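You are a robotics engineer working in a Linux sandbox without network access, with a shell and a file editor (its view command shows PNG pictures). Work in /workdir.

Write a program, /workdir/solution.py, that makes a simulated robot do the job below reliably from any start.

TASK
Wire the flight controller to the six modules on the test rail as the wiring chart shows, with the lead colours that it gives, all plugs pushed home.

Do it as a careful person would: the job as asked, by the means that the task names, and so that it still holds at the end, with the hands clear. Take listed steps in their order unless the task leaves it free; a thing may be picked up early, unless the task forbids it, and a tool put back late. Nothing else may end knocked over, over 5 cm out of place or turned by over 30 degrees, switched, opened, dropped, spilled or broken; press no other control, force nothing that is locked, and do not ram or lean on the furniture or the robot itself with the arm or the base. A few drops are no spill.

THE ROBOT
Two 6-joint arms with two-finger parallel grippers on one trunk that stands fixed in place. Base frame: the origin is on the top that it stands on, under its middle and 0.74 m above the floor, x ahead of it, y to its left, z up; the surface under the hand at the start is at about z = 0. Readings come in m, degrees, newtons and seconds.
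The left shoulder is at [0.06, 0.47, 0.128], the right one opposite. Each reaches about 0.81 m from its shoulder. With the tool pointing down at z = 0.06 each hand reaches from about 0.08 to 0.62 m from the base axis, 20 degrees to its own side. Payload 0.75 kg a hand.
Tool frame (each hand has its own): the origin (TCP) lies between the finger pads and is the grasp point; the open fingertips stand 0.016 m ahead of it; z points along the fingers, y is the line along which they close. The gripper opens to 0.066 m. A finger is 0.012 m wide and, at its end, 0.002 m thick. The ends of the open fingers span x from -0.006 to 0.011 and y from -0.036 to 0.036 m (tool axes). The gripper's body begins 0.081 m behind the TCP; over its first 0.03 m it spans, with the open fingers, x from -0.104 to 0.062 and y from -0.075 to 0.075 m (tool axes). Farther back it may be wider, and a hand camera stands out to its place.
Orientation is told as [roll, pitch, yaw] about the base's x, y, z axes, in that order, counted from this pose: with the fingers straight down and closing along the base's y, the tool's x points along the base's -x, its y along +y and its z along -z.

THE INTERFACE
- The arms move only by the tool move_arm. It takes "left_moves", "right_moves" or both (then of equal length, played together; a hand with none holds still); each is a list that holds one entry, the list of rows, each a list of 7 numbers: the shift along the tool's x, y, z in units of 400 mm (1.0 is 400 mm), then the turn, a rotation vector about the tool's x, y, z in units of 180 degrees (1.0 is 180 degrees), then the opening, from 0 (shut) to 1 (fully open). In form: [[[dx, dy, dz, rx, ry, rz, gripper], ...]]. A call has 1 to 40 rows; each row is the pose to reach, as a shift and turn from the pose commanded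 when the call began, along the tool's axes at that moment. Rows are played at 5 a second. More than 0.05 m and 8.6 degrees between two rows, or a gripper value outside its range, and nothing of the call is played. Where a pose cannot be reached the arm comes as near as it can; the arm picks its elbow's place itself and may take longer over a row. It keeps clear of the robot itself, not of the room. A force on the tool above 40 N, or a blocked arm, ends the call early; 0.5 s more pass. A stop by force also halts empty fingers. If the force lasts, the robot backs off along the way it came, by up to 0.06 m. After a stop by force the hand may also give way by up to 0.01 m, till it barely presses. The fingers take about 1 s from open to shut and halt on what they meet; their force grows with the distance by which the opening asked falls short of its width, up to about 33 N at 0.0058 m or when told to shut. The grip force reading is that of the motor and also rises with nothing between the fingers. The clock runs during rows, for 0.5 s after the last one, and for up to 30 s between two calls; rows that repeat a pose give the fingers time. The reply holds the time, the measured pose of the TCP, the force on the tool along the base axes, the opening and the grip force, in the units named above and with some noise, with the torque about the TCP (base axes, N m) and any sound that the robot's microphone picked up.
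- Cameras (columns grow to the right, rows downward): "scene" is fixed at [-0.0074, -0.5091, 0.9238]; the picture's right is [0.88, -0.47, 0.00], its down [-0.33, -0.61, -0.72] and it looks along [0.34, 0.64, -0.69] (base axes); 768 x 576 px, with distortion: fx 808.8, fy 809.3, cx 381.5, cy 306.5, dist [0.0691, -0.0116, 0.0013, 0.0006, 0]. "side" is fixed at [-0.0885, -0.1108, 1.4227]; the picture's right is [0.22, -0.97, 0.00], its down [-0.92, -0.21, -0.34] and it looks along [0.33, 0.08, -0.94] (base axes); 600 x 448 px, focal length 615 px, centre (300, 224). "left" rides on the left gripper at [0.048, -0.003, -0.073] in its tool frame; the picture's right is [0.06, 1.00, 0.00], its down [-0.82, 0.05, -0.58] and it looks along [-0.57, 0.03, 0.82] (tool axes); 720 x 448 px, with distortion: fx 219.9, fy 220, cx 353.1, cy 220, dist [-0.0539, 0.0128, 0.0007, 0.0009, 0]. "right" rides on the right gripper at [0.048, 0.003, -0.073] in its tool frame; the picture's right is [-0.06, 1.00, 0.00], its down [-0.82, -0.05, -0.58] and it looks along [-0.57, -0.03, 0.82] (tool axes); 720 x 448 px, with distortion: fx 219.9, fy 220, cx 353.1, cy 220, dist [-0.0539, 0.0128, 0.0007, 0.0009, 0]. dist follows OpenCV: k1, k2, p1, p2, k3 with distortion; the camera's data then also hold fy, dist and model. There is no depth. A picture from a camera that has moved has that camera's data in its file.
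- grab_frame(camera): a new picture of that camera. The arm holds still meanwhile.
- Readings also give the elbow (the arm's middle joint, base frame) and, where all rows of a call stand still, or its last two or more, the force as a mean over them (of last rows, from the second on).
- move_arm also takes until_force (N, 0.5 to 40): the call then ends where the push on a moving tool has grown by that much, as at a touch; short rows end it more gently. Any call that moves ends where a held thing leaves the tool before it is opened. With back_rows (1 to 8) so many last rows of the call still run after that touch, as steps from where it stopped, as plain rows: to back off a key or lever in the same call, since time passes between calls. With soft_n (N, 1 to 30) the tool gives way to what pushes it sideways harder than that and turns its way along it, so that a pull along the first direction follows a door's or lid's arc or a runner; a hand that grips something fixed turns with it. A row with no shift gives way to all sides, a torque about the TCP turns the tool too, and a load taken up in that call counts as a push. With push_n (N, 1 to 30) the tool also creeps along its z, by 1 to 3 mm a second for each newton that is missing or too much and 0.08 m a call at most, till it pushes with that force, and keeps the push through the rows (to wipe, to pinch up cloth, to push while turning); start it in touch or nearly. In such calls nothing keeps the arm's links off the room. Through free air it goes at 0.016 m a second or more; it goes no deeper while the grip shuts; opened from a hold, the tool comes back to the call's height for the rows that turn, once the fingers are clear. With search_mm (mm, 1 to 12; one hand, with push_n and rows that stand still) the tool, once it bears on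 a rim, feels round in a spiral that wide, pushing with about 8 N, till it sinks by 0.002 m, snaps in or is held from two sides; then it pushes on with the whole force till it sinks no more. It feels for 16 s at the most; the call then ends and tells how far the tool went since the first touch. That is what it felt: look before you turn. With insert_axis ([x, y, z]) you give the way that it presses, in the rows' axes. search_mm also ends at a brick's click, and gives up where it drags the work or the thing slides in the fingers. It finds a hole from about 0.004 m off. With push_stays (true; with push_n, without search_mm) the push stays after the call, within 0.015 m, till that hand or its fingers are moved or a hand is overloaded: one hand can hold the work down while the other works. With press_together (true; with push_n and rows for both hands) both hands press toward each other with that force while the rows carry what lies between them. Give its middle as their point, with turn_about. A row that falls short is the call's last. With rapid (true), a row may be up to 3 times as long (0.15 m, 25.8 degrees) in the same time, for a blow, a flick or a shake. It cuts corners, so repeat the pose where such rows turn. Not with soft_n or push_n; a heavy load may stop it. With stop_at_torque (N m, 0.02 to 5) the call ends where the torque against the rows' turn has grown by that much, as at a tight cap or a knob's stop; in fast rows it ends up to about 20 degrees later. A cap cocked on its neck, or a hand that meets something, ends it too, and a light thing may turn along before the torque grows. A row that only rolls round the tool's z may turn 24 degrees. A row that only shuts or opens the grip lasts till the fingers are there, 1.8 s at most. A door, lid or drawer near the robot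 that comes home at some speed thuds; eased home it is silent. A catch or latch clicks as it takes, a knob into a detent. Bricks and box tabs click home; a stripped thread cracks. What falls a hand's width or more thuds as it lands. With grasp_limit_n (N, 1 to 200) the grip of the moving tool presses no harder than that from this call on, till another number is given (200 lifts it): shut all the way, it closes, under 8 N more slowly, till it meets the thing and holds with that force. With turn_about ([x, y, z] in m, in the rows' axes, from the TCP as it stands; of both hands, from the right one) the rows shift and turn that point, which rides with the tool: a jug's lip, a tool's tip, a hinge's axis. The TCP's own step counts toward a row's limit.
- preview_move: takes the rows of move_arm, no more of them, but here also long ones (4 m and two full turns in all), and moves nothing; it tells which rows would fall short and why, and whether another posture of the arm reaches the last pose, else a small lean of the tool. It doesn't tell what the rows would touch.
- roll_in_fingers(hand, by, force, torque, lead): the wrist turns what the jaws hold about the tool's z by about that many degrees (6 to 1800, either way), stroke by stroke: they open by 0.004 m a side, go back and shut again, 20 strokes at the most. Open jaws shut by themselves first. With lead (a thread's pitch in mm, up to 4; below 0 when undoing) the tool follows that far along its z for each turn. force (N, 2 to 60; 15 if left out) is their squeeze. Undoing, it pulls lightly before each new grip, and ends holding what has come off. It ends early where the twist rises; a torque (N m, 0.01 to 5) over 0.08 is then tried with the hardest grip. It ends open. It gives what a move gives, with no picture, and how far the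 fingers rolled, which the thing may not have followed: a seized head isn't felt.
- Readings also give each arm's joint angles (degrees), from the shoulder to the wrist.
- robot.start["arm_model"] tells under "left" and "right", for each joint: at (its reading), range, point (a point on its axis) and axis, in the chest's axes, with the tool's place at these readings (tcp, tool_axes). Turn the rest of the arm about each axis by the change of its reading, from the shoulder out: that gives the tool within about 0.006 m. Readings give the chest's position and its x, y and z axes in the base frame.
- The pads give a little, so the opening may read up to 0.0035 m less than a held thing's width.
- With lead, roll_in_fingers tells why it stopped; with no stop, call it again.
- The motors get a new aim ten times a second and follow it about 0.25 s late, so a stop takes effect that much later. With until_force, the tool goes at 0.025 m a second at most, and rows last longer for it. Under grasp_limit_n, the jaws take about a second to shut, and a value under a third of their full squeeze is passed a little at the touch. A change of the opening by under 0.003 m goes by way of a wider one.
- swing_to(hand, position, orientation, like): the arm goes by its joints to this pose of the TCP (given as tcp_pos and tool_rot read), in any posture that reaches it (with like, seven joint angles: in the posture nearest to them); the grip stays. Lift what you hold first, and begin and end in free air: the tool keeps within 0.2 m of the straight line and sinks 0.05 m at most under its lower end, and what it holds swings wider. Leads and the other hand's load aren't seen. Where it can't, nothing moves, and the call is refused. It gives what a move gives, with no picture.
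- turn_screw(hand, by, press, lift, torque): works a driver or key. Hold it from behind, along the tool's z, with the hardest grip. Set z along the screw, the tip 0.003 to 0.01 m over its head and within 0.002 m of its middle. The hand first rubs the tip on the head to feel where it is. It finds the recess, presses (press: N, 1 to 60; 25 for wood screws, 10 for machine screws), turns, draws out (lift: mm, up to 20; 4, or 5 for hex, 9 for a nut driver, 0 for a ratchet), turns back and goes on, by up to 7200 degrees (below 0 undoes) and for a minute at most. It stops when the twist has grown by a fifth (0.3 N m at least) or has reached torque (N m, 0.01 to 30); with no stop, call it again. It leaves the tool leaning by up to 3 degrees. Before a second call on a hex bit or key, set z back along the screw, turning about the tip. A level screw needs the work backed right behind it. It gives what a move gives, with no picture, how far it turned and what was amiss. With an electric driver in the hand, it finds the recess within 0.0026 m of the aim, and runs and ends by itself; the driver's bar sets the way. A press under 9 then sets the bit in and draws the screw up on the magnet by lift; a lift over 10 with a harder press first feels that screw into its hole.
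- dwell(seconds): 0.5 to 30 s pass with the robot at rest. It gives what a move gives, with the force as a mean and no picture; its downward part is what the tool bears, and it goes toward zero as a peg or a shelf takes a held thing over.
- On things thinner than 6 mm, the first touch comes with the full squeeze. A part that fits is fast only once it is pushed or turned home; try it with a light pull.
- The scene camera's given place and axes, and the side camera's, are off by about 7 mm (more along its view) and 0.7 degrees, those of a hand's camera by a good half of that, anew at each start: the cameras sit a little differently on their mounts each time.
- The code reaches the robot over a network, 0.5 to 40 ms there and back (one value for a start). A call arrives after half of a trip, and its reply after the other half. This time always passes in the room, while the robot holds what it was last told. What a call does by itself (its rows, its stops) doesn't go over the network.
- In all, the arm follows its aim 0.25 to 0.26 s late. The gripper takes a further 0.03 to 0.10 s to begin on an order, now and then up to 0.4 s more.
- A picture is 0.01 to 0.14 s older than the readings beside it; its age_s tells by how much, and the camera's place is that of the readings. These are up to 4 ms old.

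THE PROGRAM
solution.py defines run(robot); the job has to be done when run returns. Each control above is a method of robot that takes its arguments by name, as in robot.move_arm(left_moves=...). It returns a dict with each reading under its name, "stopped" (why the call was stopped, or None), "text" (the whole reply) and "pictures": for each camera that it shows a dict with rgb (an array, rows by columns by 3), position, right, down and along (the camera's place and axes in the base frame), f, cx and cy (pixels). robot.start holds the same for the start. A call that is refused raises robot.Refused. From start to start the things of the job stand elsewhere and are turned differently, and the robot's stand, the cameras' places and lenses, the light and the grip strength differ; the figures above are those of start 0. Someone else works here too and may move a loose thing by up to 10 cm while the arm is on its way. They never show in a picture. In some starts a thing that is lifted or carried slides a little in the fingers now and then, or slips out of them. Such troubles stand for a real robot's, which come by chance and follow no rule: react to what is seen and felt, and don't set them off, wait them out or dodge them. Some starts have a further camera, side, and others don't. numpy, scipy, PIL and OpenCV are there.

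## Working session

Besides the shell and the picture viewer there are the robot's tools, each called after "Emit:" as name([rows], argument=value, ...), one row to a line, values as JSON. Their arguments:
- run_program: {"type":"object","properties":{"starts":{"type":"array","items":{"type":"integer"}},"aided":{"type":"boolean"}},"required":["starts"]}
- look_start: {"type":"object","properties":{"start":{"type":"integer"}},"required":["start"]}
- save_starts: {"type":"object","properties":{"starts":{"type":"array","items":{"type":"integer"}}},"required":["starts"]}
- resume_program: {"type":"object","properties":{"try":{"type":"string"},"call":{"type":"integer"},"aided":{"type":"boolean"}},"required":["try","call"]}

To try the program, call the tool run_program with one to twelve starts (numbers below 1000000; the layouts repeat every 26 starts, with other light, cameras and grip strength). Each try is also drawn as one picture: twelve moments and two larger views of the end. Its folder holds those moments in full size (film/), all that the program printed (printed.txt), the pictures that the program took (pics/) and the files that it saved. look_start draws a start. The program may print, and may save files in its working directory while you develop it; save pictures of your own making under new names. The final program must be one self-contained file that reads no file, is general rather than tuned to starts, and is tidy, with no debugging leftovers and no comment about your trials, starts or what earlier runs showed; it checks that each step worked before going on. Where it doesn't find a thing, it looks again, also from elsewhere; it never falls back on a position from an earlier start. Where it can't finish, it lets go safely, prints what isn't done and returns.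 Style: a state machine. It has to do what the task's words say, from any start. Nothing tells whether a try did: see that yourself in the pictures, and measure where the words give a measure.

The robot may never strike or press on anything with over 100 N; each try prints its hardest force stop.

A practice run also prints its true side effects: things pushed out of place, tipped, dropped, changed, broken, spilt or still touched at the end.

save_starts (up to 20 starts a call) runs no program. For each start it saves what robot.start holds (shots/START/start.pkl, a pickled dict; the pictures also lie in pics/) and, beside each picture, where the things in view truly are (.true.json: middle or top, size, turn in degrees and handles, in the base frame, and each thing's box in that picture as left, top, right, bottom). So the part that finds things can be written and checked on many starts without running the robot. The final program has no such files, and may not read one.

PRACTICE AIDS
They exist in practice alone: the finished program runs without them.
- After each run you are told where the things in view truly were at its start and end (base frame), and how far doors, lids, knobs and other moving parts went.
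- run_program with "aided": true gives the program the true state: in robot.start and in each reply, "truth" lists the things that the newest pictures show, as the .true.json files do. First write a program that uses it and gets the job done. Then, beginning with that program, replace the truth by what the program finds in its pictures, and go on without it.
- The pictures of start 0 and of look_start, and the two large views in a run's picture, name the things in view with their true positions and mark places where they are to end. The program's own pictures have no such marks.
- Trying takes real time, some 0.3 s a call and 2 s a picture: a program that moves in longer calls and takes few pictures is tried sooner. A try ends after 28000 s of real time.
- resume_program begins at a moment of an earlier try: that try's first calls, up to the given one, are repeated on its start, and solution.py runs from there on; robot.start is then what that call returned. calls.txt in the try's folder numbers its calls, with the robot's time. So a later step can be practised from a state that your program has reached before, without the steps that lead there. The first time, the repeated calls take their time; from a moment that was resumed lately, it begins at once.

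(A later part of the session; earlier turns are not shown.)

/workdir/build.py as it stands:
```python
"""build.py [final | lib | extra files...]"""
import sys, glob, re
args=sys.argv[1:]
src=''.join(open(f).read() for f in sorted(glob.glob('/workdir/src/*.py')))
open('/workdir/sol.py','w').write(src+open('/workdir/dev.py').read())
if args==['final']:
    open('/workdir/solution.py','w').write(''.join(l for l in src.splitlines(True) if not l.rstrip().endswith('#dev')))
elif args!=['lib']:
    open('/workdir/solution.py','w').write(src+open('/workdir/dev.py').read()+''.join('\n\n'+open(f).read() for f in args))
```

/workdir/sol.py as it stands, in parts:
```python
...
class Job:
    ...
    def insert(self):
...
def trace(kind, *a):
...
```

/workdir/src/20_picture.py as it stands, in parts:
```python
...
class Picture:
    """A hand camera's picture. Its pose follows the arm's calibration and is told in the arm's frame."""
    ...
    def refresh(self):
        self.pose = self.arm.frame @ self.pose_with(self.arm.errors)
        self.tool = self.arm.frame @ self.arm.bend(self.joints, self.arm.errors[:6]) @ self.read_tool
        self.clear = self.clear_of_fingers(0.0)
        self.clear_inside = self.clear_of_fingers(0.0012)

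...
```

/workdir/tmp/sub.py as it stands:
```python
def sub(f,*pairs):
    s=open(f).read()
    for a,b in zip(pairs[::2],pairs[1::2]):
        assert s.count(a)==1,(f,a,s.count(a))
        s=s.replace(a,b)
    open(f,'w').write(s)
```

```bash
cd /workdir; sed -n 1380,1850p solution.py
```

```text
        for twin in twins[:1]:
            half = lead.course[:CABLE_STEPS // 3] if twin is lead.ends[0] else lead.course[-CABLE_STEPS // 3:]
            slack = places.at(2 * TIP) - boot_of(twin)[:2]
            needed = np.linalg.norm(slack, axis=1) + 0.0004 * np.abs(wrapped(bearing(slack) - places.heading)) + 0.045
            cost += places.crowding(gaps_from(np.r_[half, plug_points(twin)]), 0.02) + 10 * ramp(needed, CABLE_LENGTH - 0.02, CABLE_LENGTH)
        hands = places.at(TIP + 0.06)
        return (cost + 5 * self.remoteness(socket, hands) + 10 * ramp(apart(hands, arm.shoulder), HAND_RANGE - 0.045, HAND_RANGE)
                + 10 * self.near_robot(places.at(TIP)))

    def plug_places(self, take):
        """The poses in which to lay down a plug that doesn't go straight to its socket, the best first."""
        order = np.argsort(self.plug_costs(take.lead, take.plug, take.socket, take.arm))[:40]
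        return [pose(euler(0, 0, PLUG_PLACES.heading[k]), (*PLUG_PLACES.at(TIP)[k], BODY_HALF[2])) for k in order]

    # -- whole leads

    def pinch(self, lead, arm):
        """Where this arm can pinch a cable, clear of the others: a loose lead at its middle, else near its loose end."""
        whole, way = len(lead.open) == 2, 1 if lead.plugs else -1
        course, showing, steps = lead.course[::way], lead.showing[::way], np.arange(len(lead.course))
        if len(course) < 8:
            return None
        best = 6 if not whole else CABLE_STEPS // 2 if len(lead.ends) == 1 and way == 1 else len(course) // 2
        around = np.concatenate([np.zeros((0, 2)), *map(plug_points, lead.ends)] + [other.points for other in self.leads if other is not lead])
        gaps = np.minimum(distances(course, around), (cdist(course, course) + (np.abs(steps[:, None] - steps) < 7)).min(1))
        costs = (np.abs(steps - best) / 8 + 4 * ramp(gaps, 0.018, 0.007) + 2 * ramp(showing, 0.25, 0.05)
                 + 3 * (cdist(course, self.record.missed) < 0.015).sum(1) + 4 * self.near_robot(course))
        usable = (gaps > 0.005) & (showing > 0.05) & (apart(course, arm.shoulder) < HAND_RANGE + 0.07) & (steps > 2) & (steps < len(course) - (3 if whole else 16))
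        for k in np.argsort(costs)[usable[np.argsort(costs)]][:20]:
            heading = bearing(course[k - 2] - course[k + 2])
            tips = (course[0] + course[-1]) / 2 if whole else course[0]
            hang = min(CABLE_STEP * (CABLE_STEPS // 2 + abs(k - best)) + 0.022 if whole else CABLE_STEP * k + 2 * TIP, 0.23)
            waist = bearing(course[k] - arm.shoulder[:2])
            wrist = wrapped(2 * (heading - waist)) / 2
            for tilt, yaw in itertools.product((0, 14, -14, 25, -25), (waist + wrist, waist + wrist - np.copysign(180, wrist))):
                hand = fingers_at((*course[k], PINCH_Z), tilt, yaw)
                if abs(yaw - waist) < 125 and abs(yaw) < 150 and has_room(self.arms, hand, CABLE_OPENING, self.other_plugs()) and arm.reaches(hand):
                    if whole:
                        heading += 90 * np.sign(wrapped(bearing(tips - course[k]) - heading))
                    cost = costs[k] / 4 + abs(tilt) / 60 + 0.2 * (arm is not self.arms[0])
                    return Pinch(cost, course[k], tilt, yaw, wrapped(heading), hang, tips)
        return None

    def hardship(self, lead, arm, places):
        """What speaks against each place as the hand's way to it goes."""
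        pinch = self.pinch(lead, arm)
        return (pinch.cost + 20 * self.near_robot(places.at(pinch.hang))
                + 20 * ramp(apart(places.at(0.1 * pinch.hang), arm.shoulder), HAND_RANGE, HAND_RANGE + 0.015))

    def hoist_to(self, lead, arm, places, k):
        """The step that lifts a lead to one of the places; None if the arm doesn't reach all the way."""
        pinch = self.pinch(lead, arm)
        hoist = Hoist(lead, arm, pinch, places.at(pinch.hang)[k], places.heading[k])
        peel, carry, lay = hoist_path(hoist)
        return hoist if arm.reaches(peel[-1], *carry, lay[-1]) else None

    def best_hoist(self, lead, places, costs):
        """The cheapest place to which a lead can be lifted, by costs for each arm: (cost, its number, the step), or None."""
        ways = []
        for arm in self.arms:
            if self.pinch(lead, arm):
                total = costs(arm) + self.hardship(lead, arm, places)
                ways += [(total[k], k, arm) for k in np.argsort(total)[:40]]
        for cost, k, arm in sorted(ways, key=lambda way: way[0]):
            if self.hoist_to(lead, arm, places, k):
                return cost, k, self.hoist_to(lead, arm, places, k)
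        return None

    def new_place(self, lead, costs):
        costs = costs + 4 * sum(self.crowding[other] for other in self.wired)
        return self.best_hoist(lead, LEAD_PLACES, lambda arm: costs)

    def unreadiness(self, lead):
        """For each place of a lead, the steps that it would still need before it could be wired from there."""
        places, (left, right) = LEAD_PLACES, SOCKET_Y[lead.sockets]
        steps = np.maximum(ramp(places.tip[:, 1], left, left + 0.03), ramp(places.tip[:, 1], right, right - 0.03))
        steps = np.maximum(steps, ramp(places.tip[:, 0], -0.23, -0.26))
        for socket, side in zip(lead.sockets, (0.03, -0.03)):
            steps = np.maximum(steps, 0.8 * self.remoteness(socket, places.at(TIP + 0.06, side)))
        return steps + np.abs(places.heading) / 200 + apart(places.tip, np.array([0, (left + right) / 2]))

    def lies_ready(self, lead):
        left, right = SOCKET_Y[lead.sockets]
        return (right - 0.04 < np.mean([plug[1, 3] for plug in lead.plugs]) < left + 0.04 and abs(lead.winding()) == 1
                and all(abs(heading_of(plug)) < 85 and plug[0, 3] > -0.31 for plug in lead.plugs)
                and (lead.colour in self.record.on_top or all(least_gap(self.gaps[other], lead.points) > 0.004 for other in self.wired)))

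    def clear_room(self, lead, points):
        """The cost of lifting the other loose leads out of the room that this one sweeps from these points, and the steps."""
        room = gaps_from(np.concatenate([lead.loop(), points]), True)
        in_room, crowding = LEAD_PLACES.crowding(room, 0.025), {other: self.crowding[other] for other in self.loose}
        blocking = [other for other in self.loose if other is not lead and self.record.hoists[other.colour] < MOST_HOISTS
                    and least_gap(room, other.points) < 0.004]
        total, steps = 0.0, []
        while blocking:
            ways = [self.new_place(other, 4 * in_room + 3 * sum(crowding[each] for each in crowding if each is not other)
                                   + 0.7 * self.unreadiness(other) + 0.15 * sum(self.loops[each] for each in self.loops if each is not other))
                    for other in blocking]
            if not any(ways):
                return total + 6 * len(blocking), steps
            cost, k, step = min(filter(None, ways), key=lambda way: way[0])
            total, crowding[step.lead] = total + 1 + cost, LEAD_PLACES.crowding(gaps_from(LEAD_PLACES.points[k]), 0.02)
            steps.append(step), blocking.remove(step.lead)
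        return total, steps

    def options(self, lead):
        """Ways to get a loose lead wired, as (cost, first step): from where it lies, or from a place before its sockets."""
        options, tired = [], self.record.hoists[lead.colour] >= MOST_HOISTS
        takes = self.takes(lead)
        if takes:
            cost, steps = self.clear_room(lead, lead.points)
            options.append((cost + sum(not take.direct for take in takes) + 30 * (not self.lies_ready(lead)), (steps + takes)[0]))
        if not (options and (tired or options[0][0] < 1.5)):
            way = self.new_place(lead, 3 * self.unreadiness(lead) + sum(self.crowding[other] for other in self.loose if other is not lead))
            if way:
                cost, steps = self.clear_room(lead, LEAD_PLACES.points[way[1]])
                under = [step for step in steps if least_gap(self.gaps[step.lead], LEAD_PLACES.points[way[1]]) < 0.012]
                options.append((1 + 0.3 * way[0] + cost + self.record.hoists[lead.colour], steps[0] if under else way[2]))
        return options

    def second_end(self, lead):
        """The next step for a lead with one plug home."""
        takes = self.takes(lead)
        if takes:
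            return takes[0]
        plug = lead.plugs[0] if lead.plugs else None
        near_rail = 3 * ramp(PLUG_PLACES.tip[:, 0], -0.10, -0.06)       # a hanging plug lands less exactly than a held one
        way = self.best_hoist(lead, PLUG_PLACES, lambda arm: self.plug_costs(lead, plug, lead.open[0], arm) + near_rail)
        return way and way[2]

    def next_step(self, colours, current):
        """The next step for one of the leads of these colours, the current one if possible: (its colour, the step), or None."""
        for lead in self.wired:
            step = lead.open and lead.colour in colours and self.second_end(lead)
            if step:
                return lead.colour, step
        leads = [lead for lead in self.loose if lead.colour in colours]
        for group in ([lead for lead in leads if lead.colour == current], leads):
            options = [(cost - 15 * lead.loop()[:, 0].min(), lead.colour, step) for lead in group for cost, step in self.options(lead)]
            if options:
                return min(options, key=lambda option: option[0])[1:]
        return None


class Record:
    """What the work so far has taught."""

    def __init__(self):
        self.hoists, self.setbacks, self.misfits = Counter(), Counter(), Counter()
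        self.awkward, self.on_top, self.missed = set(), set(), np.zeros((0, 2))


# --------------------------------------------------------------------------- the job

OVERVIEWS = [(-0.05, 0.19, 0.16, -15, 0), (-0.07, -0.10, 0.15, -3, 0), (-0.17, -0.15, 0.16, -15, 0),
             (-0.25, -0.04, 0.17, -25, 0), (-0.15, 0.11, 0.17, -20, 0)]
WIDE_VIEWS = [(-0.14, 0.33, 0.17, -15, 0), (0.0, 0.30, 0.17, 0, 0), (-0.03, -0.15, 0.17, 20, -45), (-0.20, -0.24, 0.17, 10, -90)]
CHECK_VIEWS = [(-0.03, y, 0.075, 25, 0) if y > -0.15 else (-0.04, -0.185, 0.075, 30, -15) for y in SOCKET_Y]


class Job:
    """The state machine: each state is a method that returns the next one."""

    def __init__(self, robot):
        self.arms = self.left, self.right = Arm(robot, "left"), Arm(robot, "right")
        self.arm, self.wiring, self.home, self.record = self.right, {}, set(), Record()
        self.planner = self.current = self.step = self.plug = self.held = None
        self.steps, self.tries, self.crowded = 0, 0, False

    def run(self, state):
        faults = 0
        while state:
            try:
                state = state()
            except Exception as fault:
                print(f"The step '{state.__name__}' broke off: {fault!r}")
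                faults += 1
                self.steps += MOST_STEPS * (faults > 3)
                state = self.recover if faults < 6 else self.report

    # -- helpers

    def rise(self, height=0.11):
        if self.arm.tool[2, 3] < height - 0.02:
            self.arm.move(shifted(self.arm.tool, (0, 0, height - self.arm.tool[2, 3])))

    def park(self):
        self.rise()
        self.arm.move(self.arm.frame @ view_pose(REST[self.arm.name]), grip=1.0, speed=0.24)

    def use(self, arm):
        if arm is not self.arm:
            self.park()
        self.arm = arm
        self.rise()

    def look_from(self, views):
        self.use(self.left)
        pictures = []
        for view in views:
            self.arm.move(view_pose(view), grip=1.0, speed=0.24, rest=1)
            pictures.append(self.arm.look())
        return pictures

    def plugged(self):
        return [(colour, socket) for colour, sockets in self.wiring.items() for socket in sockets if socket in self.home]

    def verify(self, plugs):
        """Look closely at these plugs, which count as home, and strike off those that aren't."""
        plugs = sorted(plugs, key=lambda plug: -SOCKET_Y[plug[1]])
        pictures = self.look_from(dict.fromkeys(CHECK_VIEWS[socket] for _, socket in plugs))
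        for colour, socket in plugs:
            views = [picture for picture in pictures if picture.shows(seated(socket)[:3, 3]) and agreement(picture, colour, seated(socket)) is not None]
            plug, score = fit_plug(best_views(views, seated(socket)), colour, seated(socket), SEATED_SPREAD)
            gap = seated(socket)[0, 3] - plug[0, 3]
            if views and (score < 0.3 or (score > 0.55 and gap > 0.0018)):
                print(f"{colour} lead: a plug is no longer home")
                self.home.remove(socket)

    def plan_with(self, pictures, margin=0.0):
        """Find the leads in these pictures and pick the next step."""
        plan = Plan(pictures, margin)
        leads = [Lead(plan, colour, sockets, self.home) for colour, sockets in self.wiring.items()]
        self.planner = Planner(self.arms, leads, self.record)
        colours = [colour for colour in self.wiring if self.record.setbacks[colour] < MOST_SETBACKS]
        self.current, self.step = self.planner.next_step(colours, self.current) or (None, None)

    def let_go(self):
        self.arm.fingers(0.022, rest=3)
        self.arm.move(self.arm.tool @ pose(place=(0, 0, -0.025)), speed=0.05)

    def setback(self, why):
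        """Note that a step failed; a lead whose plugs keep failing is to be laid down anew."""
        colour = self.step.lead.colour
        print(f"{colour} lead: {why}")
        self.record.setbacks[colour] += 1
        if self.record.setbacks[colour] % 3 == 0:
            self.record.awkward.add(colour)
        return self.scan

    def see_held(self):
        """Measure how the plug lies in the fingers. False if it doesn't show there as it should."""
        picture = self.arm.look()
        picture.shadow = 0.35
        pitch = np.degrees(np.arctan2(self.held[2, 0], -self.held[0, 0]))
        starts = [picture.tool @ pose(euler(180, more - pitch, 180), self.held[:3, 3] * [1, 0, 1]) for more in (0, -7, 7, -14, 14)]
        plug, score = max((fit_plug([picture], self.step.lead.colour, start, HELD_SPREAD) for start in starts), key=lambda fit: fit[1])
        if score > 0.5:
            self.held = inverse(picture.tool) @ plug
        return score > 0.55

    def allowance(self):
        """Where to aim from a socket's middle: the tip tends to sink, and to stray away from the shoulder."""
        away = seated(self.step.socket)[:3, 3] - self.arm.shoulder
        return np.array([0, -0.0008 * away[1] / np.linalg.norm(away), 0.0003])

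    def hand_at(self, gap, up=0.0):
        """The hand's pose with the plug's tip so far before its socket."""
        return shifted(seated(self.step.socket, TIP - BODY_HALF[0] + gap), self.allowance() + (0, 0, up)) @ inverse(self.held)

    def can_insert(self):
        """Whether the plug, as it now lies in the fingers, can be pushed home."""
        if not self.see_held():
            return False
        hand = self.hand_at(BODY_HALF[0] - TIP)
        hand = shifted(hand, (-0.001, 0, 0))
        return (self.arm.stretch(hand) < MOST_STRETCH + 0.01 and abs(self.held[0, 3] - FINGER_END[0]) < 0.009
                and has_room(self.arms, hand, 0.02, [seated(socket) for socket in self.home]))

    def tip_miss(self):
        return apply(self.arm.tool @ self.held, (TIP, 0, 0)) - (0, SOCKET_Y[self.step.socket], SOCKET_Z)

    # -- states: getting to know the bench

    def survey(self):
        for arm, guide in ((self.left, None), (self.right, self.left)):
            self.use(arm)
            if not any(find_rail(arm, shift, guide) for shift in VIEW_SHIFTS):
                print(f"The {arm.name} hand's camera doesn't find the rail.")
                return self.finish
        return self.study_chart

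    def study_chart(self):
        self.use(self.left)
        wiring = read_chart(self.left)
        for shift in VIEW_SHIFTS[1:]:
            wiring = wiring or (find_rail(self.left, shift, self.right) and read_chart(self.left))
        if not wiring:
            print("The wiring chart can't be read.")
            return self.finish
        self.wiring, self.left.survey, self.right.survey = wiring, [], []
        return self.scan

    def scan(self):
        self.steps += 1
        if len(self.home) == len(SOCKET_Y) or self.steps > MOST_STEPS:
            return self.check
        pictures = self.look_from(OVERVIEWS)
        popped = [arm.has_heard("pop") for arm in self.arms]
        scores = [max([agreement(picture, colour, seated(socket)) or 0 for picture in best_views(pictures, seated(socket))], default=0)
                  for colour, socket in self.plugged()]
        self.verify([plug for plug, score in zip(self.plugged(), scores) if score < 0.3 or any(popped)])
        self.plan_with(pictures)
        if self.step is None or any(lead.open and not len(lead.points) for lead in self.planner.all_leads):
            self.plan_with(pictures + self.look_from(WIDE_VIEWS), 0.1)
        if self.step is None:
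            self.steps, self.record = self.steps + 10, Record()
            return self.scan
        self.use(self.step.arm)
        return self.pinch if isinstance(self.step, Hoist) else self.inspect

    # -- states: laying a lead down anew

    def pinch(self):
        arm, pinch = self.arm, self.step.pinch
        place = pinch.place

        def hand(height):
            return fingers_at((*place, PINCH_Z + height), pinch.tilt, pinch.yaw)

        arm.move(hand(0.10), hand(0.03), grip=CABLE_OPENING / FULL_OPENING, rest=1)
        for height in (0.02, 0.015):
            aside = cable_aside(arm.look(), self.step.lead.colour, place, pinch.yaw)
            place = place + (aside or 0) * towards(pinch.yaw + 90)
            arm.creep(hand(height))
            if abs(aside or 0) < 0.003:
                break
        if aside is not None:
            arm.creep(hand(0.008)) and arm.creep(hand(0), free=False) and arm.ease()
            arm.fingers(0, rest=5, squeeze=CABLE_SQUEEZE)
            for height in np.arange(0.004, 0.021, 0.004):       # a cable may arch, and the fingers meet at their ends alone
                if arm.opening <= 0.001:
                    arm.fingers(0.009)
                    arm.creep(hand(height))
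                    arm.fingers(0, rest=5, squeeze=CABLE_SQUEEZE)
            if 0.001 < arm.opening < 0.004:
                return self.hoist
            self.let_go()
        self.record.missed = np.r_[self.record.missed, [pinch.place]]
        return self.setback("its cable isn't where it was" if aside is None else "the fingers didn't get its cable alone")

    def hoist(self):
        arm, colour = self.arm, self.step.lead.colour
        peel, carry, lay = hoist_path(self.step)
        done = arm.move(*peel, speed=0.08) and arm.move(*carry, speed=0.1, rest=4) and arm.move(*lay, speed=0.06)
        if not done and arm.opening > 0.001:
            arm.move(shifted(arm.tool, (min(-0.08 - arm.tool[0, 3], 0), 0, 0.04 - arm.tool[2, 3])), speed=0.06)
        self.let_go()
        self.record.hoists[colour] += 1
        self.record.awkward.discard(colour)
        self.record.on_top.add(colour)
        return self.scan if done else self.setback("its cable slipped or caught while it was lifted")

    # -- states: plugging in

    def inspect(self):
        arm, take, colour = self.arm, self.step, self.step.lead.colour
        hand, back = grasp_on(take.plug, take.tilt), -0.015 * take.plug[:3, 0] * [1, 1, 0]
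        arm.move(shifted(hand, (0, 0, 0.10)), shifted(hand, back + (0, 0, 0.06)), grip=PLUG_OPENING / FULL_OPENING, rest=1)
        pictures = [arm.look()]
        fits = [fit_plug(pictures, colour, take.plug @ pose(euler(roll, 0, 0)), LOOSE_SPREAD, (0.006, 0.004, 0.002, 0.001, 0.001))
                for roll in (0, 90)]
        plug, score = fits[int(fits[1][1] > fits[0][1] + 0.03)]
        if score < 0.5:
            return self.setback("its plug isn't where it was")
        arm.move(shifted(grasp_on(plug, take.tilt), (0, 0, 0.024)), speed=0.08, rest=1)
        pictures.append(arm.look())
        plug, score = fit_plug(pictures, colour, plug, LOOSE_SPREAD)
        self.plug = upright(plug)
        if abs(roll_of(plug)) > 35 or cable_over(pictures[0], colour, self.plug):
            self.record.awkward.add(colour)
            return self.setback("its plug lies on its side or under a cable")
        self.crowded = self.plug[2, 3] < 0.009 and cable_beside(pictures[0], self.plug)
        return self.grasp

    def grasp(self):
        arm, take = self.arm, self.step
        hand = grasp_on(self.plug, take.tilt, 0.004 if self.crowded else 0.0013)
        for height in (0.017, 0.011, 0.005, 0.001):
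            arm.creep(shifted(hand, (0, 0, height)))
        if not arm.settle(hand, 0.001, 2) and np.linalg.norm(arm.miss(hand)[:3]) > 0.0045:
            return self.setback("the fingers didn't get down beside its plug")
        arm.fingers(0, rest=4)
        self.held = inverse(arm.tool) @ self.plug
        if not 0.0118 < arm.opening < 0.0148:
            self.let_go()
            return self.setback("the fingers didn't get its plug squarely")
        if in_socket(self.plug):
            arm.move(shifted(arm.tool, (-0.02, 0, 0)), speed=0.04)
        if not arm.move(shifted(arm.tool, (0, 0, 0.045)), speed=0.06):
            return self.drop_off
        self.tries = 0
        return self.carry if take.direct and not self.crowded and self.can_insert() else self.lay_down

    def carry(self):
        arm = self.arm
        if not (arm.move(self.hand_at(0.04, 0.035), self.hand_at(0.034), speed=0.12) and arm.creep(self.hand_at(0.026))):
            return self.drop_off
        return self.align if self.can_insert() else self.drop_off

    def align(self):
        arm = self.arm
        for leeway in (0.0009, 0.001, 0.0011, 0.0013):
            if not all(arm.creep(self.hand_at(gap), slack=0.0012) for gap in (0.019, 0.014, 0.010, 0.0065, 0.003)):
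                break
            if np.abs(self.tip_miss() - self.allowance())[1:].max() < leeway:
                return self.insert
            arm.move(self.hand_at(0.028), speed=0.05)
        return self.withdraw

    def insert(self):
        arm = self.arm
        arm.has_heard("snap")
        arm.creep(self.hand_at(-0.001), slack=0.0012, free=False)
        if np.abs(self.tip_miss()[1:]).max() < 0.0019:
            arm.play([arm.aim], rest=1, push_n=15, search_mm=3, insert_axis=arm.tool[0, :3].tolist())
        if not arm.has_heard("snap"):
            self.record.misfits[self.step.socket, arm.name, self.step.tilt] += 0.2
            return self.withdraw
        self.home.add(self.step.socket)
        self.record.on_top.clear()
        self.let_go()
        return self.scan

    def withdraw(self):
        self.tries += 1
        self.arm.move(shifted(self.arm.tool, (-0.026 - self.tip_miss()[0], 0, 0)), speed=0.04)
        return self.align if self.tries < 5 and self.can_insert() else self.drop_off

    def drop_off(self):
        """The plug can't go in as it is held, or has left the fingers."""
        self.setback("its plug didn't go in" if self.arm.opening > 0.004 else "its plug slipped from the fingers")
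        return self.lay_down

    def lay_down(self):
        arm, take = self.arm, self.step
        hands = (grasp_on(place, take.tilt) for place in self.planner.plug_places(take))
        hand = next((hand for hand in hands if has_room(self.arms, hand, PLUG_OPENING, self.planner.other_plugs(take.plug)) and arm.reaches(hand)),
                    shifted(grasp_on(self.plug, take.tilt), (-0.04 * in_socket(self.plug), 0, 0)))
        lowest = apply(hand @ self.held, np.r_[PARTS["shell"], PARTS["body"]])[:, 2].min()
        hand = shifted(hand, (0, 0, max(0.001, 0.001 - lowest)))
        if arm.opening > 0.004:
            lifted = shifted(arm.tool, (0, 0, max(0.06 - arm.tool[2, 3], 0)))
            arm.move(lifted, shifted(hand, (0, 0, 0.04)), shifted(hand, (0, 0, 0.008)), speed=0.1) and arm.creep(hand, free=False)
        self.let_go()
        return self.scan

    # -- states: the end

    def recover(self):
        """After a refused move or another fault."""
        self.arm.renew_aim()
        self.let_go()
        return self.scan if self.wiring else self.finish

    def check(self):
        self.verify(self.plugged())
        return self.finish if len(self.home) == len(SOCKET_Y) or self.steps > MOST_STEPS else self.scan

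    def finish(self):
        self.park()
        return self.report

    def report(self):
        missing = [colour for colour in LEADS if not self.home.issuperset(self.wiring.get(colour, [None]))]
        print(f"Not wired: the {', '.join(missing)} lead(s)." if missing else "All six leads are wired.")


def run(robot):
    job = Job(robot)
    job.run(job.survey)
```

```bash
cd /workdir; cat tmp/sub.py; cat > tmp/e1.py <<'EOF'
import sys; sys.path.insert(0,'/workdir/tmp')
from sub import sub
EOF
sed -n 112,118p src/30_arm.py; sed -n 1,22p src/20_picture.py; grep -n "Picture" off.py | head
```

```text
def sub(f,*pairs):
    s=open(f).read()
    for a,b in zip(pairs[::2],pairs[1::2]):
        assert s.count(a)==1,(f,a,s.count(a))
        s=s.replace(a,b)
    open(f,'w').write(s)
        self.heard += "".join(line for line in self.text.splitlines() if line.startswith("heard"))

    def look(self):
        picture = Picture(self, self.robot.grab_frame(camera=self.name)["pictures"][self.name])
        trace("picture", picture)  #dev
        return picture



# --------------------------------------------------------------------------- pictures

class Picture:
    """A hand camera's picture. Its pose follows the arm's calibration and is told in the arm's frame."""

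    def __init__(self, arm, data):
        self.arm, self.rgb = arm, np.ascontiguousarray(data["rgb"])
        self.focal = np.array([data["f"], data.get("fy", data["f"])])
        self.centre = np.array([data["cx"], data["cy"]]) - 0.5
        self.dist = np.array(data.get("dist", np.zeros(5)), float)
        u, _, v = np.linalg.svd(np.stack([data["right"], data["down"], data["along"]], 1))
        self.read_pose = pose(u @ v, data["position"])
        self.read_tool, self.joints, self.opening = arm.reading, arm.joints, arm.opening
        self.features, self.layers, self.shadow = None, None, 0.0
        self.refresh()

    def pose_with(self, errors):
        return self.arm.bend(self.joints, errors[:6]) @ self.read_pose @ pose(turn(errors[6:9]), errors[9:12])

    def refresh(self):
8:    return Picture(arm,l['pic'])
15:    p=Picture.__new__(Picture); p.__dict__.update(d); p.shadow=0.0; p.arm=arm; p.rgb=cv2.imdecode(d['rgb'],1); p.refresh()
```

```bash
cd /workdir; cat > tmp/e1.py <<'EOF'
import sys; sys.path.insert(0,'/workdir/tmp')
from sub import sub
sub('src/30_arm.py','''        picture = Picture(self, self.robot.grab_frame(camera=self.name)["pictures"][self.name])
        trace("picture", picture)  #dev
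        return picture
''','''        return Picture(self, self.robot.grab_frame(camera=self.name)["pictures"][self.name])
''')
sub('src/20_picture.py','''        self.features, self.layers, self.shadow = None, None, 0.0
        self.refresh()
''','''        self.features, self.layers, self.shadow = None, None, 0.0
        self.refresh()
        trace("picture", self)  #dev
''')
EOF
python3 tmp/e1.py; python3 build.py; python3 -m py_compile solution.py
```

```text
(no output)
```

Emit:
run_program(starts=[128,129,142,146,138,133,135,137])

```text
start 128: the program ran to its end; ended at 1058 s after 786 calls; force stops 0; side effects: none; picture: runs/028_start128/film.png
truly, at the start (base frame, m): blue signal lead middle [0.319, 0.228, 0.002]; blue signal plug middle [0.415, 0.267, 0.005], turned -80.0 degrees; blue signal plug middle [0.422, 0.224, 0.005], turned -80.0 degrees; yellow signal lead middle [0.355, -0.116, 0.002]; yellow signal plug middle [0.424, -0.038, 0.005], turned -54.0 degrees; yellow signal plug middle [0.45, -0.074, 0.005], turned -54.0 degrees; green signal lead middle [0.29, 0.357, 0.003]; green signal plug middle [0.362, 0.431, 0.005], turned -57.0 degrees; green signal plug middle [0.387, 0.396, 0.005], turned -57.0 degrees; white signal lead middle [0.216, 0.114, 0.003]; white signal plug middle [0.316, 0.14, 0.005], turned -88.0 degrees; white signal plug middle [0.318, 0.096, 0.005], turned -88.0 degrees; orange signal lead middle [0.275, 0.325, 0.003]; orange signal plug middle [0.377, 0.343, 0.005], turned -89.0 degrees; orange signal plug middle [0.376, 0.302, 0.005], turned -91.0 degrees; red signal lead middle [0.332, 0.103, 0.002]
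truly, at the end (base frame, m): blue signal lead middle [0.401, 0.292, 0.01]; blue signal plug middle [0.462, 0.437, 0.022], turned -90.0 degrees; blue signal plug middle [0.462, 0.148, 0.022], turned -90.0 degrees; yellow signal lead middle [0.367, 0.31, 0.011]; yellow signal plug middle [0.462, 0.382, 0.022], turned -90.0 degrees; yellow signal plug middle [0.462, 0.235, 0.022], turned -90.0 degrees; green signal lead middle [0.367, 0.251, 0.009]; green signal plug middle [0.462, 0.327, 0.022], turned -90.0 degrees; green signal plug middle [0.462, 0.177, 0.022], turned -90.0 degrees; white signal lead middle [0.376, 0.16, 0.009]; white signal plug middle [0.462, 0.264, 0.022], turned -90.0 degrees; white signal plug middle [0.462, 0.057, 0.022], turned -90.0 degrees; orange signal lead middle [0.365, 0.067, 0.01]; orange signal plug middle [0.462, 0.119, 0.022], turned -90.0 degrees; orange signal plug middle [0.462, 0.003, 0.022], turned -93.0 degrees; red signal lead middle [0.388, 0.077, 0.015]
All six leads are wired.

start 129: the program ran to its end; ended at 1496 s after 1066 calls; force stops 0; side effects: none; picture: runs/028_start129/film.png
truly, at the start (base frame, m): blue signal lead middle [0.262, 0.249, 0.003]; blue signal plug middle [0.366, 0.25, 0.005], turned -102.0 degrees; blue signal plug middle [0.356, 0.205, 0.005], turned -100.0 degrees; yellow signal lead middle [0.259, -0.003, 0.002]; yellow signal plug middle [0.361, -0.024, 0.005], turned -113.0 degrees; yellow signal plug middle [0.343, -0.064, 0.005], turned -113.0 degrees; green signal lead middle [0.341, 0.496, 0.002]; green signal plug middle [0.444, 0.486, 0.005], turned -108.0 degrees; green signal plug middle [0.43, 0.444, 0.005], turned -108.0 degrees; white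 signal lead middle [0.35, 0.04, 0.002]; white signal plug middle [0.449, 0.071, 0.005], turned -85.0 degrees; white signal plug middle [0.453, 0.028, 0.005], turned -85.0 degrees; orange signal lead middle [0.273, 0.34, 0.002]; orange signal plug middle [0.372, 0.37, 0.005], turned -85.0 degrees; orange signal plug middle [0.375, 0.326, 0.005], turned -85.0 degrees; red signal lead middle [0.342, 0.195, 0.002]
truly, at the end (base frame, m): blue signal lead middle [0.404, 0.292, 0.026]; blue signal plug middle [0.462, 0.437, 0.022], turned -90.0 degrees; blue signal plug middle [0.462, 0.148, 0.022], turned -90.0 degrees; yellow signal lead middle [0.367, 0.303, 0.018]; yellow signal plug middle [0.462, 0.382, 0.022], turned -90.0 degrees; yellow signal plug middle [0.462, 0.235, 0.022], turned -90.0 degrees; green signal lead middle [0.389, 0.275, 0.021]; green signal plug middle [0.462, 0.327, 0.023], turned -90.0 degrees; green signal plug middle [0.462, 0.177, 0.022], turned -90.0 degrees; white signal lead middle [0.377, 0.165, 0.008]; white signal plug middle [0.462, 0.264, 0.022], turned -90.0 degrees; white signal plug middle [0.462, 0.058, 0.021], turned -93.0 degrees; orange signal lead middle [0.366, 0.052, 0.01]; orange signal plug middle [0.462, 0.119, 0.022], turned -90.0 degrees; orange signal plug middle [0.462, 0.002, 0.022], turned -90.0 degrees; red signal lead middle [0.388, 0.076, 0.012]
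orange lead: its plug didn't go in
orange lead: its plug lies on its side or under a cable
red lead: the fingers didn't get its cable alone
red lead: the fingers didn't get its cable alone
yellow lead: the fingers didn't get its cable alone
All six leads are wired.

start 142: the program ran to its end; ended at 1160 s after 863 calls; force stops 0; side effects: none; picture: runs/028_start142/film.png
truly, at the start (base frame, m): blue signal lead middle [0.3, 0.207, 0.002]; blue signal plug middle [0.393, 0.253, 0.005], turned -76.0 degrees; blue signal plug middle [0.404, 0.21, 0.005], turned -76.0 degrees; yellow signal lead middle [0.169, 0.052, 0.003]; yellow signal plug middle [0.26, 0.101, 0.005], turned -74.0 degrees; yellow signal plug middle [0.272, 0.059, 0.005], turned -74.0 degrees; green signal lead middle [0.211, 0.345, 0.002]; green signal plug middle [0.312, 0.367, 0.005], turned -90.0 degrees; green signal plug middle [0.312, 0.323, 0.005], turned -90.0 degrees; white signal lead middle [0.251, 0.043, 0.002]; white signal plug middle [0.348, 0.079, 0.005], turned -82.0 degrees; white signal plug middle [0.354, 0.035, 0.005], turned -82.0 degrees; orange signal lead middle [0.284, 0.345, 0.006]; orange signal plug middle [0.386, 0.337, 0.005], turned -106.0 degrees; orange signal plug middle [0.374, 0.294, 0.005], turned -106.0 degrees; red signal lead middle [0.224, 0.148, 0.002]
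truly, at the end (base frame, m): blue signal lead middle [0.354, 0.292, 0.009]; blue signal plug middle [0.412, 0.437, 0.022], turned -90.0 degrees; blue signal plug middle [0.412, 0.148, 0.022], turned -90.0 degrees; yellow signal lead middle [0.368, 0.325, 0.027]; yellow signal plug middle [0.412, 0.235, 0.022], turned 90.0 degrees; yellow signal plug middle [0.412, 0.382, 0.022], turned -90.0 degrees; green signal lead middle [0.318, 0.244, 0.013]; green signal plug middle [0.412, 0.327, 0.023], turned -90.0 degrees; green signal plug middle [0.412, 0.177, 0.022], turned -90.0 degrees; white signal lead middle [0.326, 0.16, 0.009]; white signal plug middle [0.412, 0.264, 0.022], turned -90.0 degrees; white signal plug middle [0.412, 0.057, 0.022], turned -90.0 degrees; orange signal lead middle [0.314, 0.066, 0.014]; orange signal plug middle [0.412, 0.119, 0.022], turned -90.0 degrees; orange signal plug middle [0.412, 0.003, 0.023], turned -93.0 degrees; red signal lead middle [0.338, 0.077, 0.011]
yellow lead: its cable slipped or caught while it was lifted
yellow lead: its plug lies on its side or under a cable
All six leads are wired.

start 146: the program ran to its end; ended at 1177 s after 863 calls; force stops 0; side effects: none; picture: runs/028_start146/film.png
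truly, at the start (base frame, m): blue signal lead middle [0.281, 0.224, 0.003]; blue signal plug middle [0.379, 0.258, 0.005], turned -87.0 degrees; blue signal plug middle [0.385, 0.214, 0.005], turned -86.0 degrees; yellow signal lead middle [0.269, -0.007, 0.003]; yellow signal plug middle [0.366, -0.031, 0.005], turned -117.0 degrees; yellow signal plug middle [0.355, -0.071, 0.005], turned -115.0 degrees; green signal lead middle [0.302, 0.453, 0.002]; green signal plug middle [0.403, 0.475, 0.005], turned -90.0 degrees; green signal plug middle [0.403, 0.431, 0.005], turned -90.0 degrees; white signal lead middle [0.325, 0.04, 0.004]; white signal plug middle [0.429, 0.06, 0.005], turned -91.0 degrees; white signal plug middle [0.424, 0.017, 0.005], turned -92.0 degrees; orange signal lead middle [0.288, 0.389, 0.002]; orange signal plug middle [0.39, 0.368, 0.005], turned -114.0 degrees; orange signal plug middle [0.372, 0.328, 0.005], turned -114.0 degrees; red signal lead middle [0.329, 0.197, 0.002]
truly, at the end (base frame, m): blue signal lead middle [0.4, 0.292, 0.017]; blue signal plug middle [0.462, 0.437, 0.022], turned -90.0 degrees; blue signal plug middle [0.462, 0.148, 0.023], turned -91.0 degrees; yellow signal lead middle [0.367, 0.304, 0.012]; yellow signal plug middle [0.462, 0.382, 0.022], turned -90.0 degrees; yellow signal plug middle [0.462, 0.235, 0.022], turned -90.0 degrees; green signal lead middle [0.367, 0.256, 0.01]; green signal plug middle [0.462, 0.177, 0.022], turned 90.0 degrees; green signal plug middle [0.462, 0.327, 0.022], turned 90.0 degrees; white signal lead middle [0.377, 0.159, 0.01]; white signal plug middle [0.462, 0.264, 0.022], turned -90.0 degrees; white signal plug middle [0.462, 0.057, 0.022], turned -91.0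 degrees; orange signal lead middle [0.365, 0.056, 0.015]; orange signal plug middle [0.462, 0.119, 0.022], turned -90.0 degrees; orange signal plug middle [0.462, 0.002, 0.022], turned -90.0 degrees; red signal lead middle [0.389, 0.078, 0.012]
orange lead: the fingers didn't get its cable alone
All six leads are wired.

start 138: the program ran to its end; ended at 1205 s after 855 calls; force stops 0; side effects: none; picture: runs/028_start138/film.png
truly, at the start (base frame, m): blue signal lead middle [0.331, 0.249, 0.002]; blue signal plug middle [0.434, 0.263, 0.005], turned -95.0 degrees; blue signal plug middle [0.43, 0.219, 0.005], turned -95.0 degrees; yellow signal lead middle [0.26, 0.008, 0.002]; yellow signal plug middle [0.363, 0.013, 0.005], turned -100.0 degrees; yellow signal plug middle [0.356, -0.03, 0.005], turned -100.0 degrees; green signal lead middle [0.322, 0.46, 0.002]; green signal plug middle [0.425, 0.45, 0.005], turned -108.0 degrees; green signal plug middle [0.411, 0.409, 0.005], turned -108.0 degrees; white signal lead middle [0.338, 0.038, 0.002]; white signal plug middle [0.424, 0.052, 0.005], turned -66.0 degrees; white signal plug middle [0.442, 0.012, 0.005], turned -66.0 degrees; orange signal lead middle [0.217, 0.267, 0.003]; orange signal plug middle [0.319, 0.285, 0.005], turned -92.0 degrees; orange signal plug middle [0.317, 0.241, 0.005], turned -92.0 degrees; red signal lead middle [0.262, 0.135, 0.002]
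truly, at the end (base frame, m): blue signal lead middle [0.4, 0.293, 0.012]; blue signal plug middle [0.462, 0.437, 0.022], turned -90.0 degrees; blue signal plug middle [0.462, 0.149, 0.023], turned -92.0 degrees; yellow signal lead middle [0.367, 0.307, 0.01]; yellow signal plug middle [0.462, 0.382, 0.022], turned -90.0 degrees; yellow signal plug middle [0.462, 0.235, 0.023], turned -90.0 degrees; green signal lead middle [0.367, 0.254, 0.011]; green signal plug middle [0.462, 0.327, 0.022], turned -90.0 degrees; green signal plug middle [0.462, 0.177, 0.022], turned -90.0 degrees; white signal lead middle [0.38, 0.172, 0.009]; white signal plug middle [0.462, 0.264, 0.022], turned -90.0 degrees; white signal plug middle [0.462, 0.057, 0.022], turned -90.0 degrees; orange signal lead middle [0.365, 0.062, 0.009]; orange signal plug middle [0.462, 0.119, 0.022], turned -90.0 degrees; orange signal plug middle [0.462, 0.002, 0.022], turned -90.0 degrees; red signal lead middle [0.387, 0.077, 0.014]
All six leads are wired.

start 133: the program ran to its end; ended at 1038 s after 796 calls; force stops 0; side effects: none; picture: runs/028_start133/film.png
truly, at the start (base frame, m): blue signal lead middle [0.345, 0.241, 0.002]; blue signal plug middle [0.449, 0.245, 0.005], turned -100.0 degrees; blue signal plug middle [0.441, 0.202, 0.005], turned -100.0 degrees; yellow signal lead middle [0.328, 0.001, 0.002]; yellow signal plug middle [0.431, -0.009, 0.005], turned -108.0 degrees; yellow signal plug middle [0.418, -0.051, 0.005], turned -108.0 degrees; green signal lead middle [0.275, 0.463, 0.002]; green signal plug middle [0.376, 0.444, 0.005], turned -113.0 degrees; green signal plug middle [0.359, 0.403, 0.005], turned -113.0 degrees; white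 signal lead middle [0.304, 0.096, 0.002]; white signal plug middle [0.406, 0.08, 0.005], turned -111.0 degrees; white signal plug middle [0.391, 0.039, 0.005], turned -111.0 degrees; orange signal lead middle [0.349, 0.36, 0.002]; orange signal plug middle [0.451, 0.342, 0.005], turned -112.0 degrees; orange signal plug middle [0.434, 0.302, 0.005], turned -112.0 degrees; red signal lead middle [0.263, 0.187, 0.003]
truly, at the end (base frame, m): blue signal lead middle [0.4, 0.292, 0.015]; blue signal plug middle [0.462, 0.437, 0.022], turned -90.0 degrees; blue signal plug middle [0.462, 0.148, 0.022], turned -90.0 degrees; yellow signal lead middle [0.367, 0.308, 0.012]; yellow signal plug middle [0.462, 0.382, 0.023], turned -90.0 degrees; yellow signal plug middle [0.462, 0.235, 0.022], turned -90.0 degrees; green signal lead middle [0.368, 0.26, 0.01]; green signal plug middle [0.462, 0.327, 0.022], turned -90.0 degrees; green signal plug middle [0.462, 0.177, 0.022], turned -90.0 degrees; white signal lead middle [0.376, 0.161, 0.009]; white signal plug middle [0.462, 0.264, 0.022], turned -90.0 degrees; white signal plug middle [0.462, 0.057, 0.022], turned -91.0 degrees; orange signal lead middle [0.364, 0.064, 0.009]; orange signal plug middle [0.462, 0.119, 0.022], turned -90.0 degrees; orange signal plug middle [0.462, 0.002, 0.021], turned -90.0 degrees; red signal lead middle [0.389, 0.077, 0.01]
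orange lead: the fingers didn't get down beside its plug
All six leads are wired.

start 135: the program ran to its end; ended at 1120 s after 796 calls; force stops 0; side effects: none; picture: runs/028_start135/film.png
truly, at the start (base frame, m): blue signal lead middle [0.29, 0.254, 0.002]; blue signal plug middle [0.394, 0.254, 0.005], turned -102.0 degrees; blue signal plug middle [0.385, 0.211, 0.005], turned -102.0 degrees; yellow signal lead middle [0.271, -0.023, 0.002]; yellow signal plug middle [0.374, -0.04, 0.005], turned -112.0 degrees; yellow signal plug middle [0.357, -0.081, 0.005], turned -112.0 degrees; green signal lead middle [0.285, 0.442, 0.003]; green signal plug middle [0.384, 0.468, 0.005], turned -82.0 degrees; green signal plug middle [0.387, 0.428, 0.005], turned -86.0 degrees; white signal lead middle [0.29, 0.062, 0.002]; white signal plug middle [0.393, 0.067, 0.005], turned -99.0 degrees; white signal plug middle [0.386, 0.024, 0.005], turned -99.0 degrees; orange signal lead middle [0.342, 0.384, 0.002]; orange signal plug middle [0.445, 0.377, 0.005], turned -106.0 degrees; orange signal plug middle [0.434, 0.334, 0.005], turned -106.0 degrees; red signal lead middle [0.346, 0.17, 0.002]
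truly, at the end (base frame, m): blue signal lead middle [0.399, 0.291, 0.017]; blue signal plug middle [0.462, 0.437, 0.022], turned -90.0 degrees; blue signal plug middle [0.462, 0.148, 0.022], turned -90.0 degrees; yellow signal lead middle [0.367, 0.31, 0.008]; yellow signal plug middle [0.462, 0.382, 0.022], turned -90.0 degrees; yellow signal plug middle [0.462, 0.235, 0.022], turned -90.0 degrees; green signal lead middle [0.367, 0.252, 0.012]; green signal plug middle [0.462, 0.327, 0.023], turned -90.0 degrees; green signal plug middle [0.462, 0.177, 0.023], turned -90.0 degrees; white signal lead middle [0.375, 0.161, 0.011]; white signal plug middle [0.462, 0.264, 0.022], turned -90.0 degrees; white signal plug middle [0.462, 0.057, 0.022], turned -90.0 degrees; orange signal lead middle [0.365, 0.063, 0.009]; orange signal plug middle [0.462, 0.119, 0.022], turned -90.0 degrees; orange signal plug middle [0.462, 0.002, 0.022], turned -90.0 degrees; red signal lead middle [0.387, 0.073, 0.015]
All six leads are wired.

start 137: the program ran to its end; ended at 1290 s after 927 calls; force stops 0; side effects: none; picture: runs/028_start137/film.png
truly, at the start (base frame, m): blue signal lead middle [0.315, 0.255, 0.002]; blue signal plug middle [0.418, 0.267, 0.005], turned -96.0 degrees; blue signal plug middle [0.413, 0.223, 0.005], turned -96.0 degrees; yellow signal lead middle [0.331, -0.032, 0.004]; yellow signal plug middle [0.433, -0.05, 0.005], turned -113.0 degrees; yellow signal plug middle [0.416, -0.092, 0.005], turned -111.0 degrees; green signal lead middle [0.311, 0.426, 0.002]; green signal plug middle [0.405, 0.471, 0.005], turned -76.0 degrees; green signal plug middle [0.415, 0.428, 0.005], turned -76.0 degrees; white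 signal lead middle [0.343, -0.013, 0.004]; white signal plug middle [0.429, 0.049, 0.005], turned -67.0 degrees; white signal plug middle [0.443, 0.006, 0.005], turned -65.0 degrees; orange signal lead middle [0.244, 0.345, 0.002]; orange signal plug middle [0.346, 0.327, 0.005], turned -111.0 degrees; orange signal plug middle [0.333, 0.297, 0.005], turned -105.0 degrees; red signal lead middle [0.333, 0.13, 0.002]
truly, at the end (base frame, m): blue signal lead middle [0.401, 0.293, 0.011]; blue signal plug middle [0.462, 0.437, 0.022], turned -90.0 degrees; blue signal plug middle [0.462, 0.149, 0.023], turned -91.0 degrees; yellow signal lead middle [0.369, 0.302, 0.012]; yellow signal plug middle [0.462, 0.382, 0.022], turned -90.0 degrees; yellow signal plug middle [0.462, 0.235, 0.022], turned -90.0 degrees; green signal lead middle [0.367, 0.253, 0.011]; green signal plug middle [0.462, 0.327, 0.022], turned -90.0 degrees; green signal plug middle [0.462, 0.177, 0.022], turned -90.0 degrees; white signal lead middle [0.376, 0.163, 0.011]; white signal plug middle [0.462, 0.057, 0.022], turned 89.0 degrees; white signal plug middle [0.462, 0.264, 0.022], turned 90.0 degrees; orange signal lead middle [0.366, 0.07, 0.012]; orange signal plug middle [0.462, 0.002, 0.022], turned 90.0 degrees; orange signal plug middle [0.462, 0.119, 0.022], turned 90.0 degrees; red signal lead middle [0.389, 0.077, 0.011]
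red lead: the fingers didn't get down beside its plug
orange lead: the fingers didn't get down beside its plug
All six leads are wired.
```

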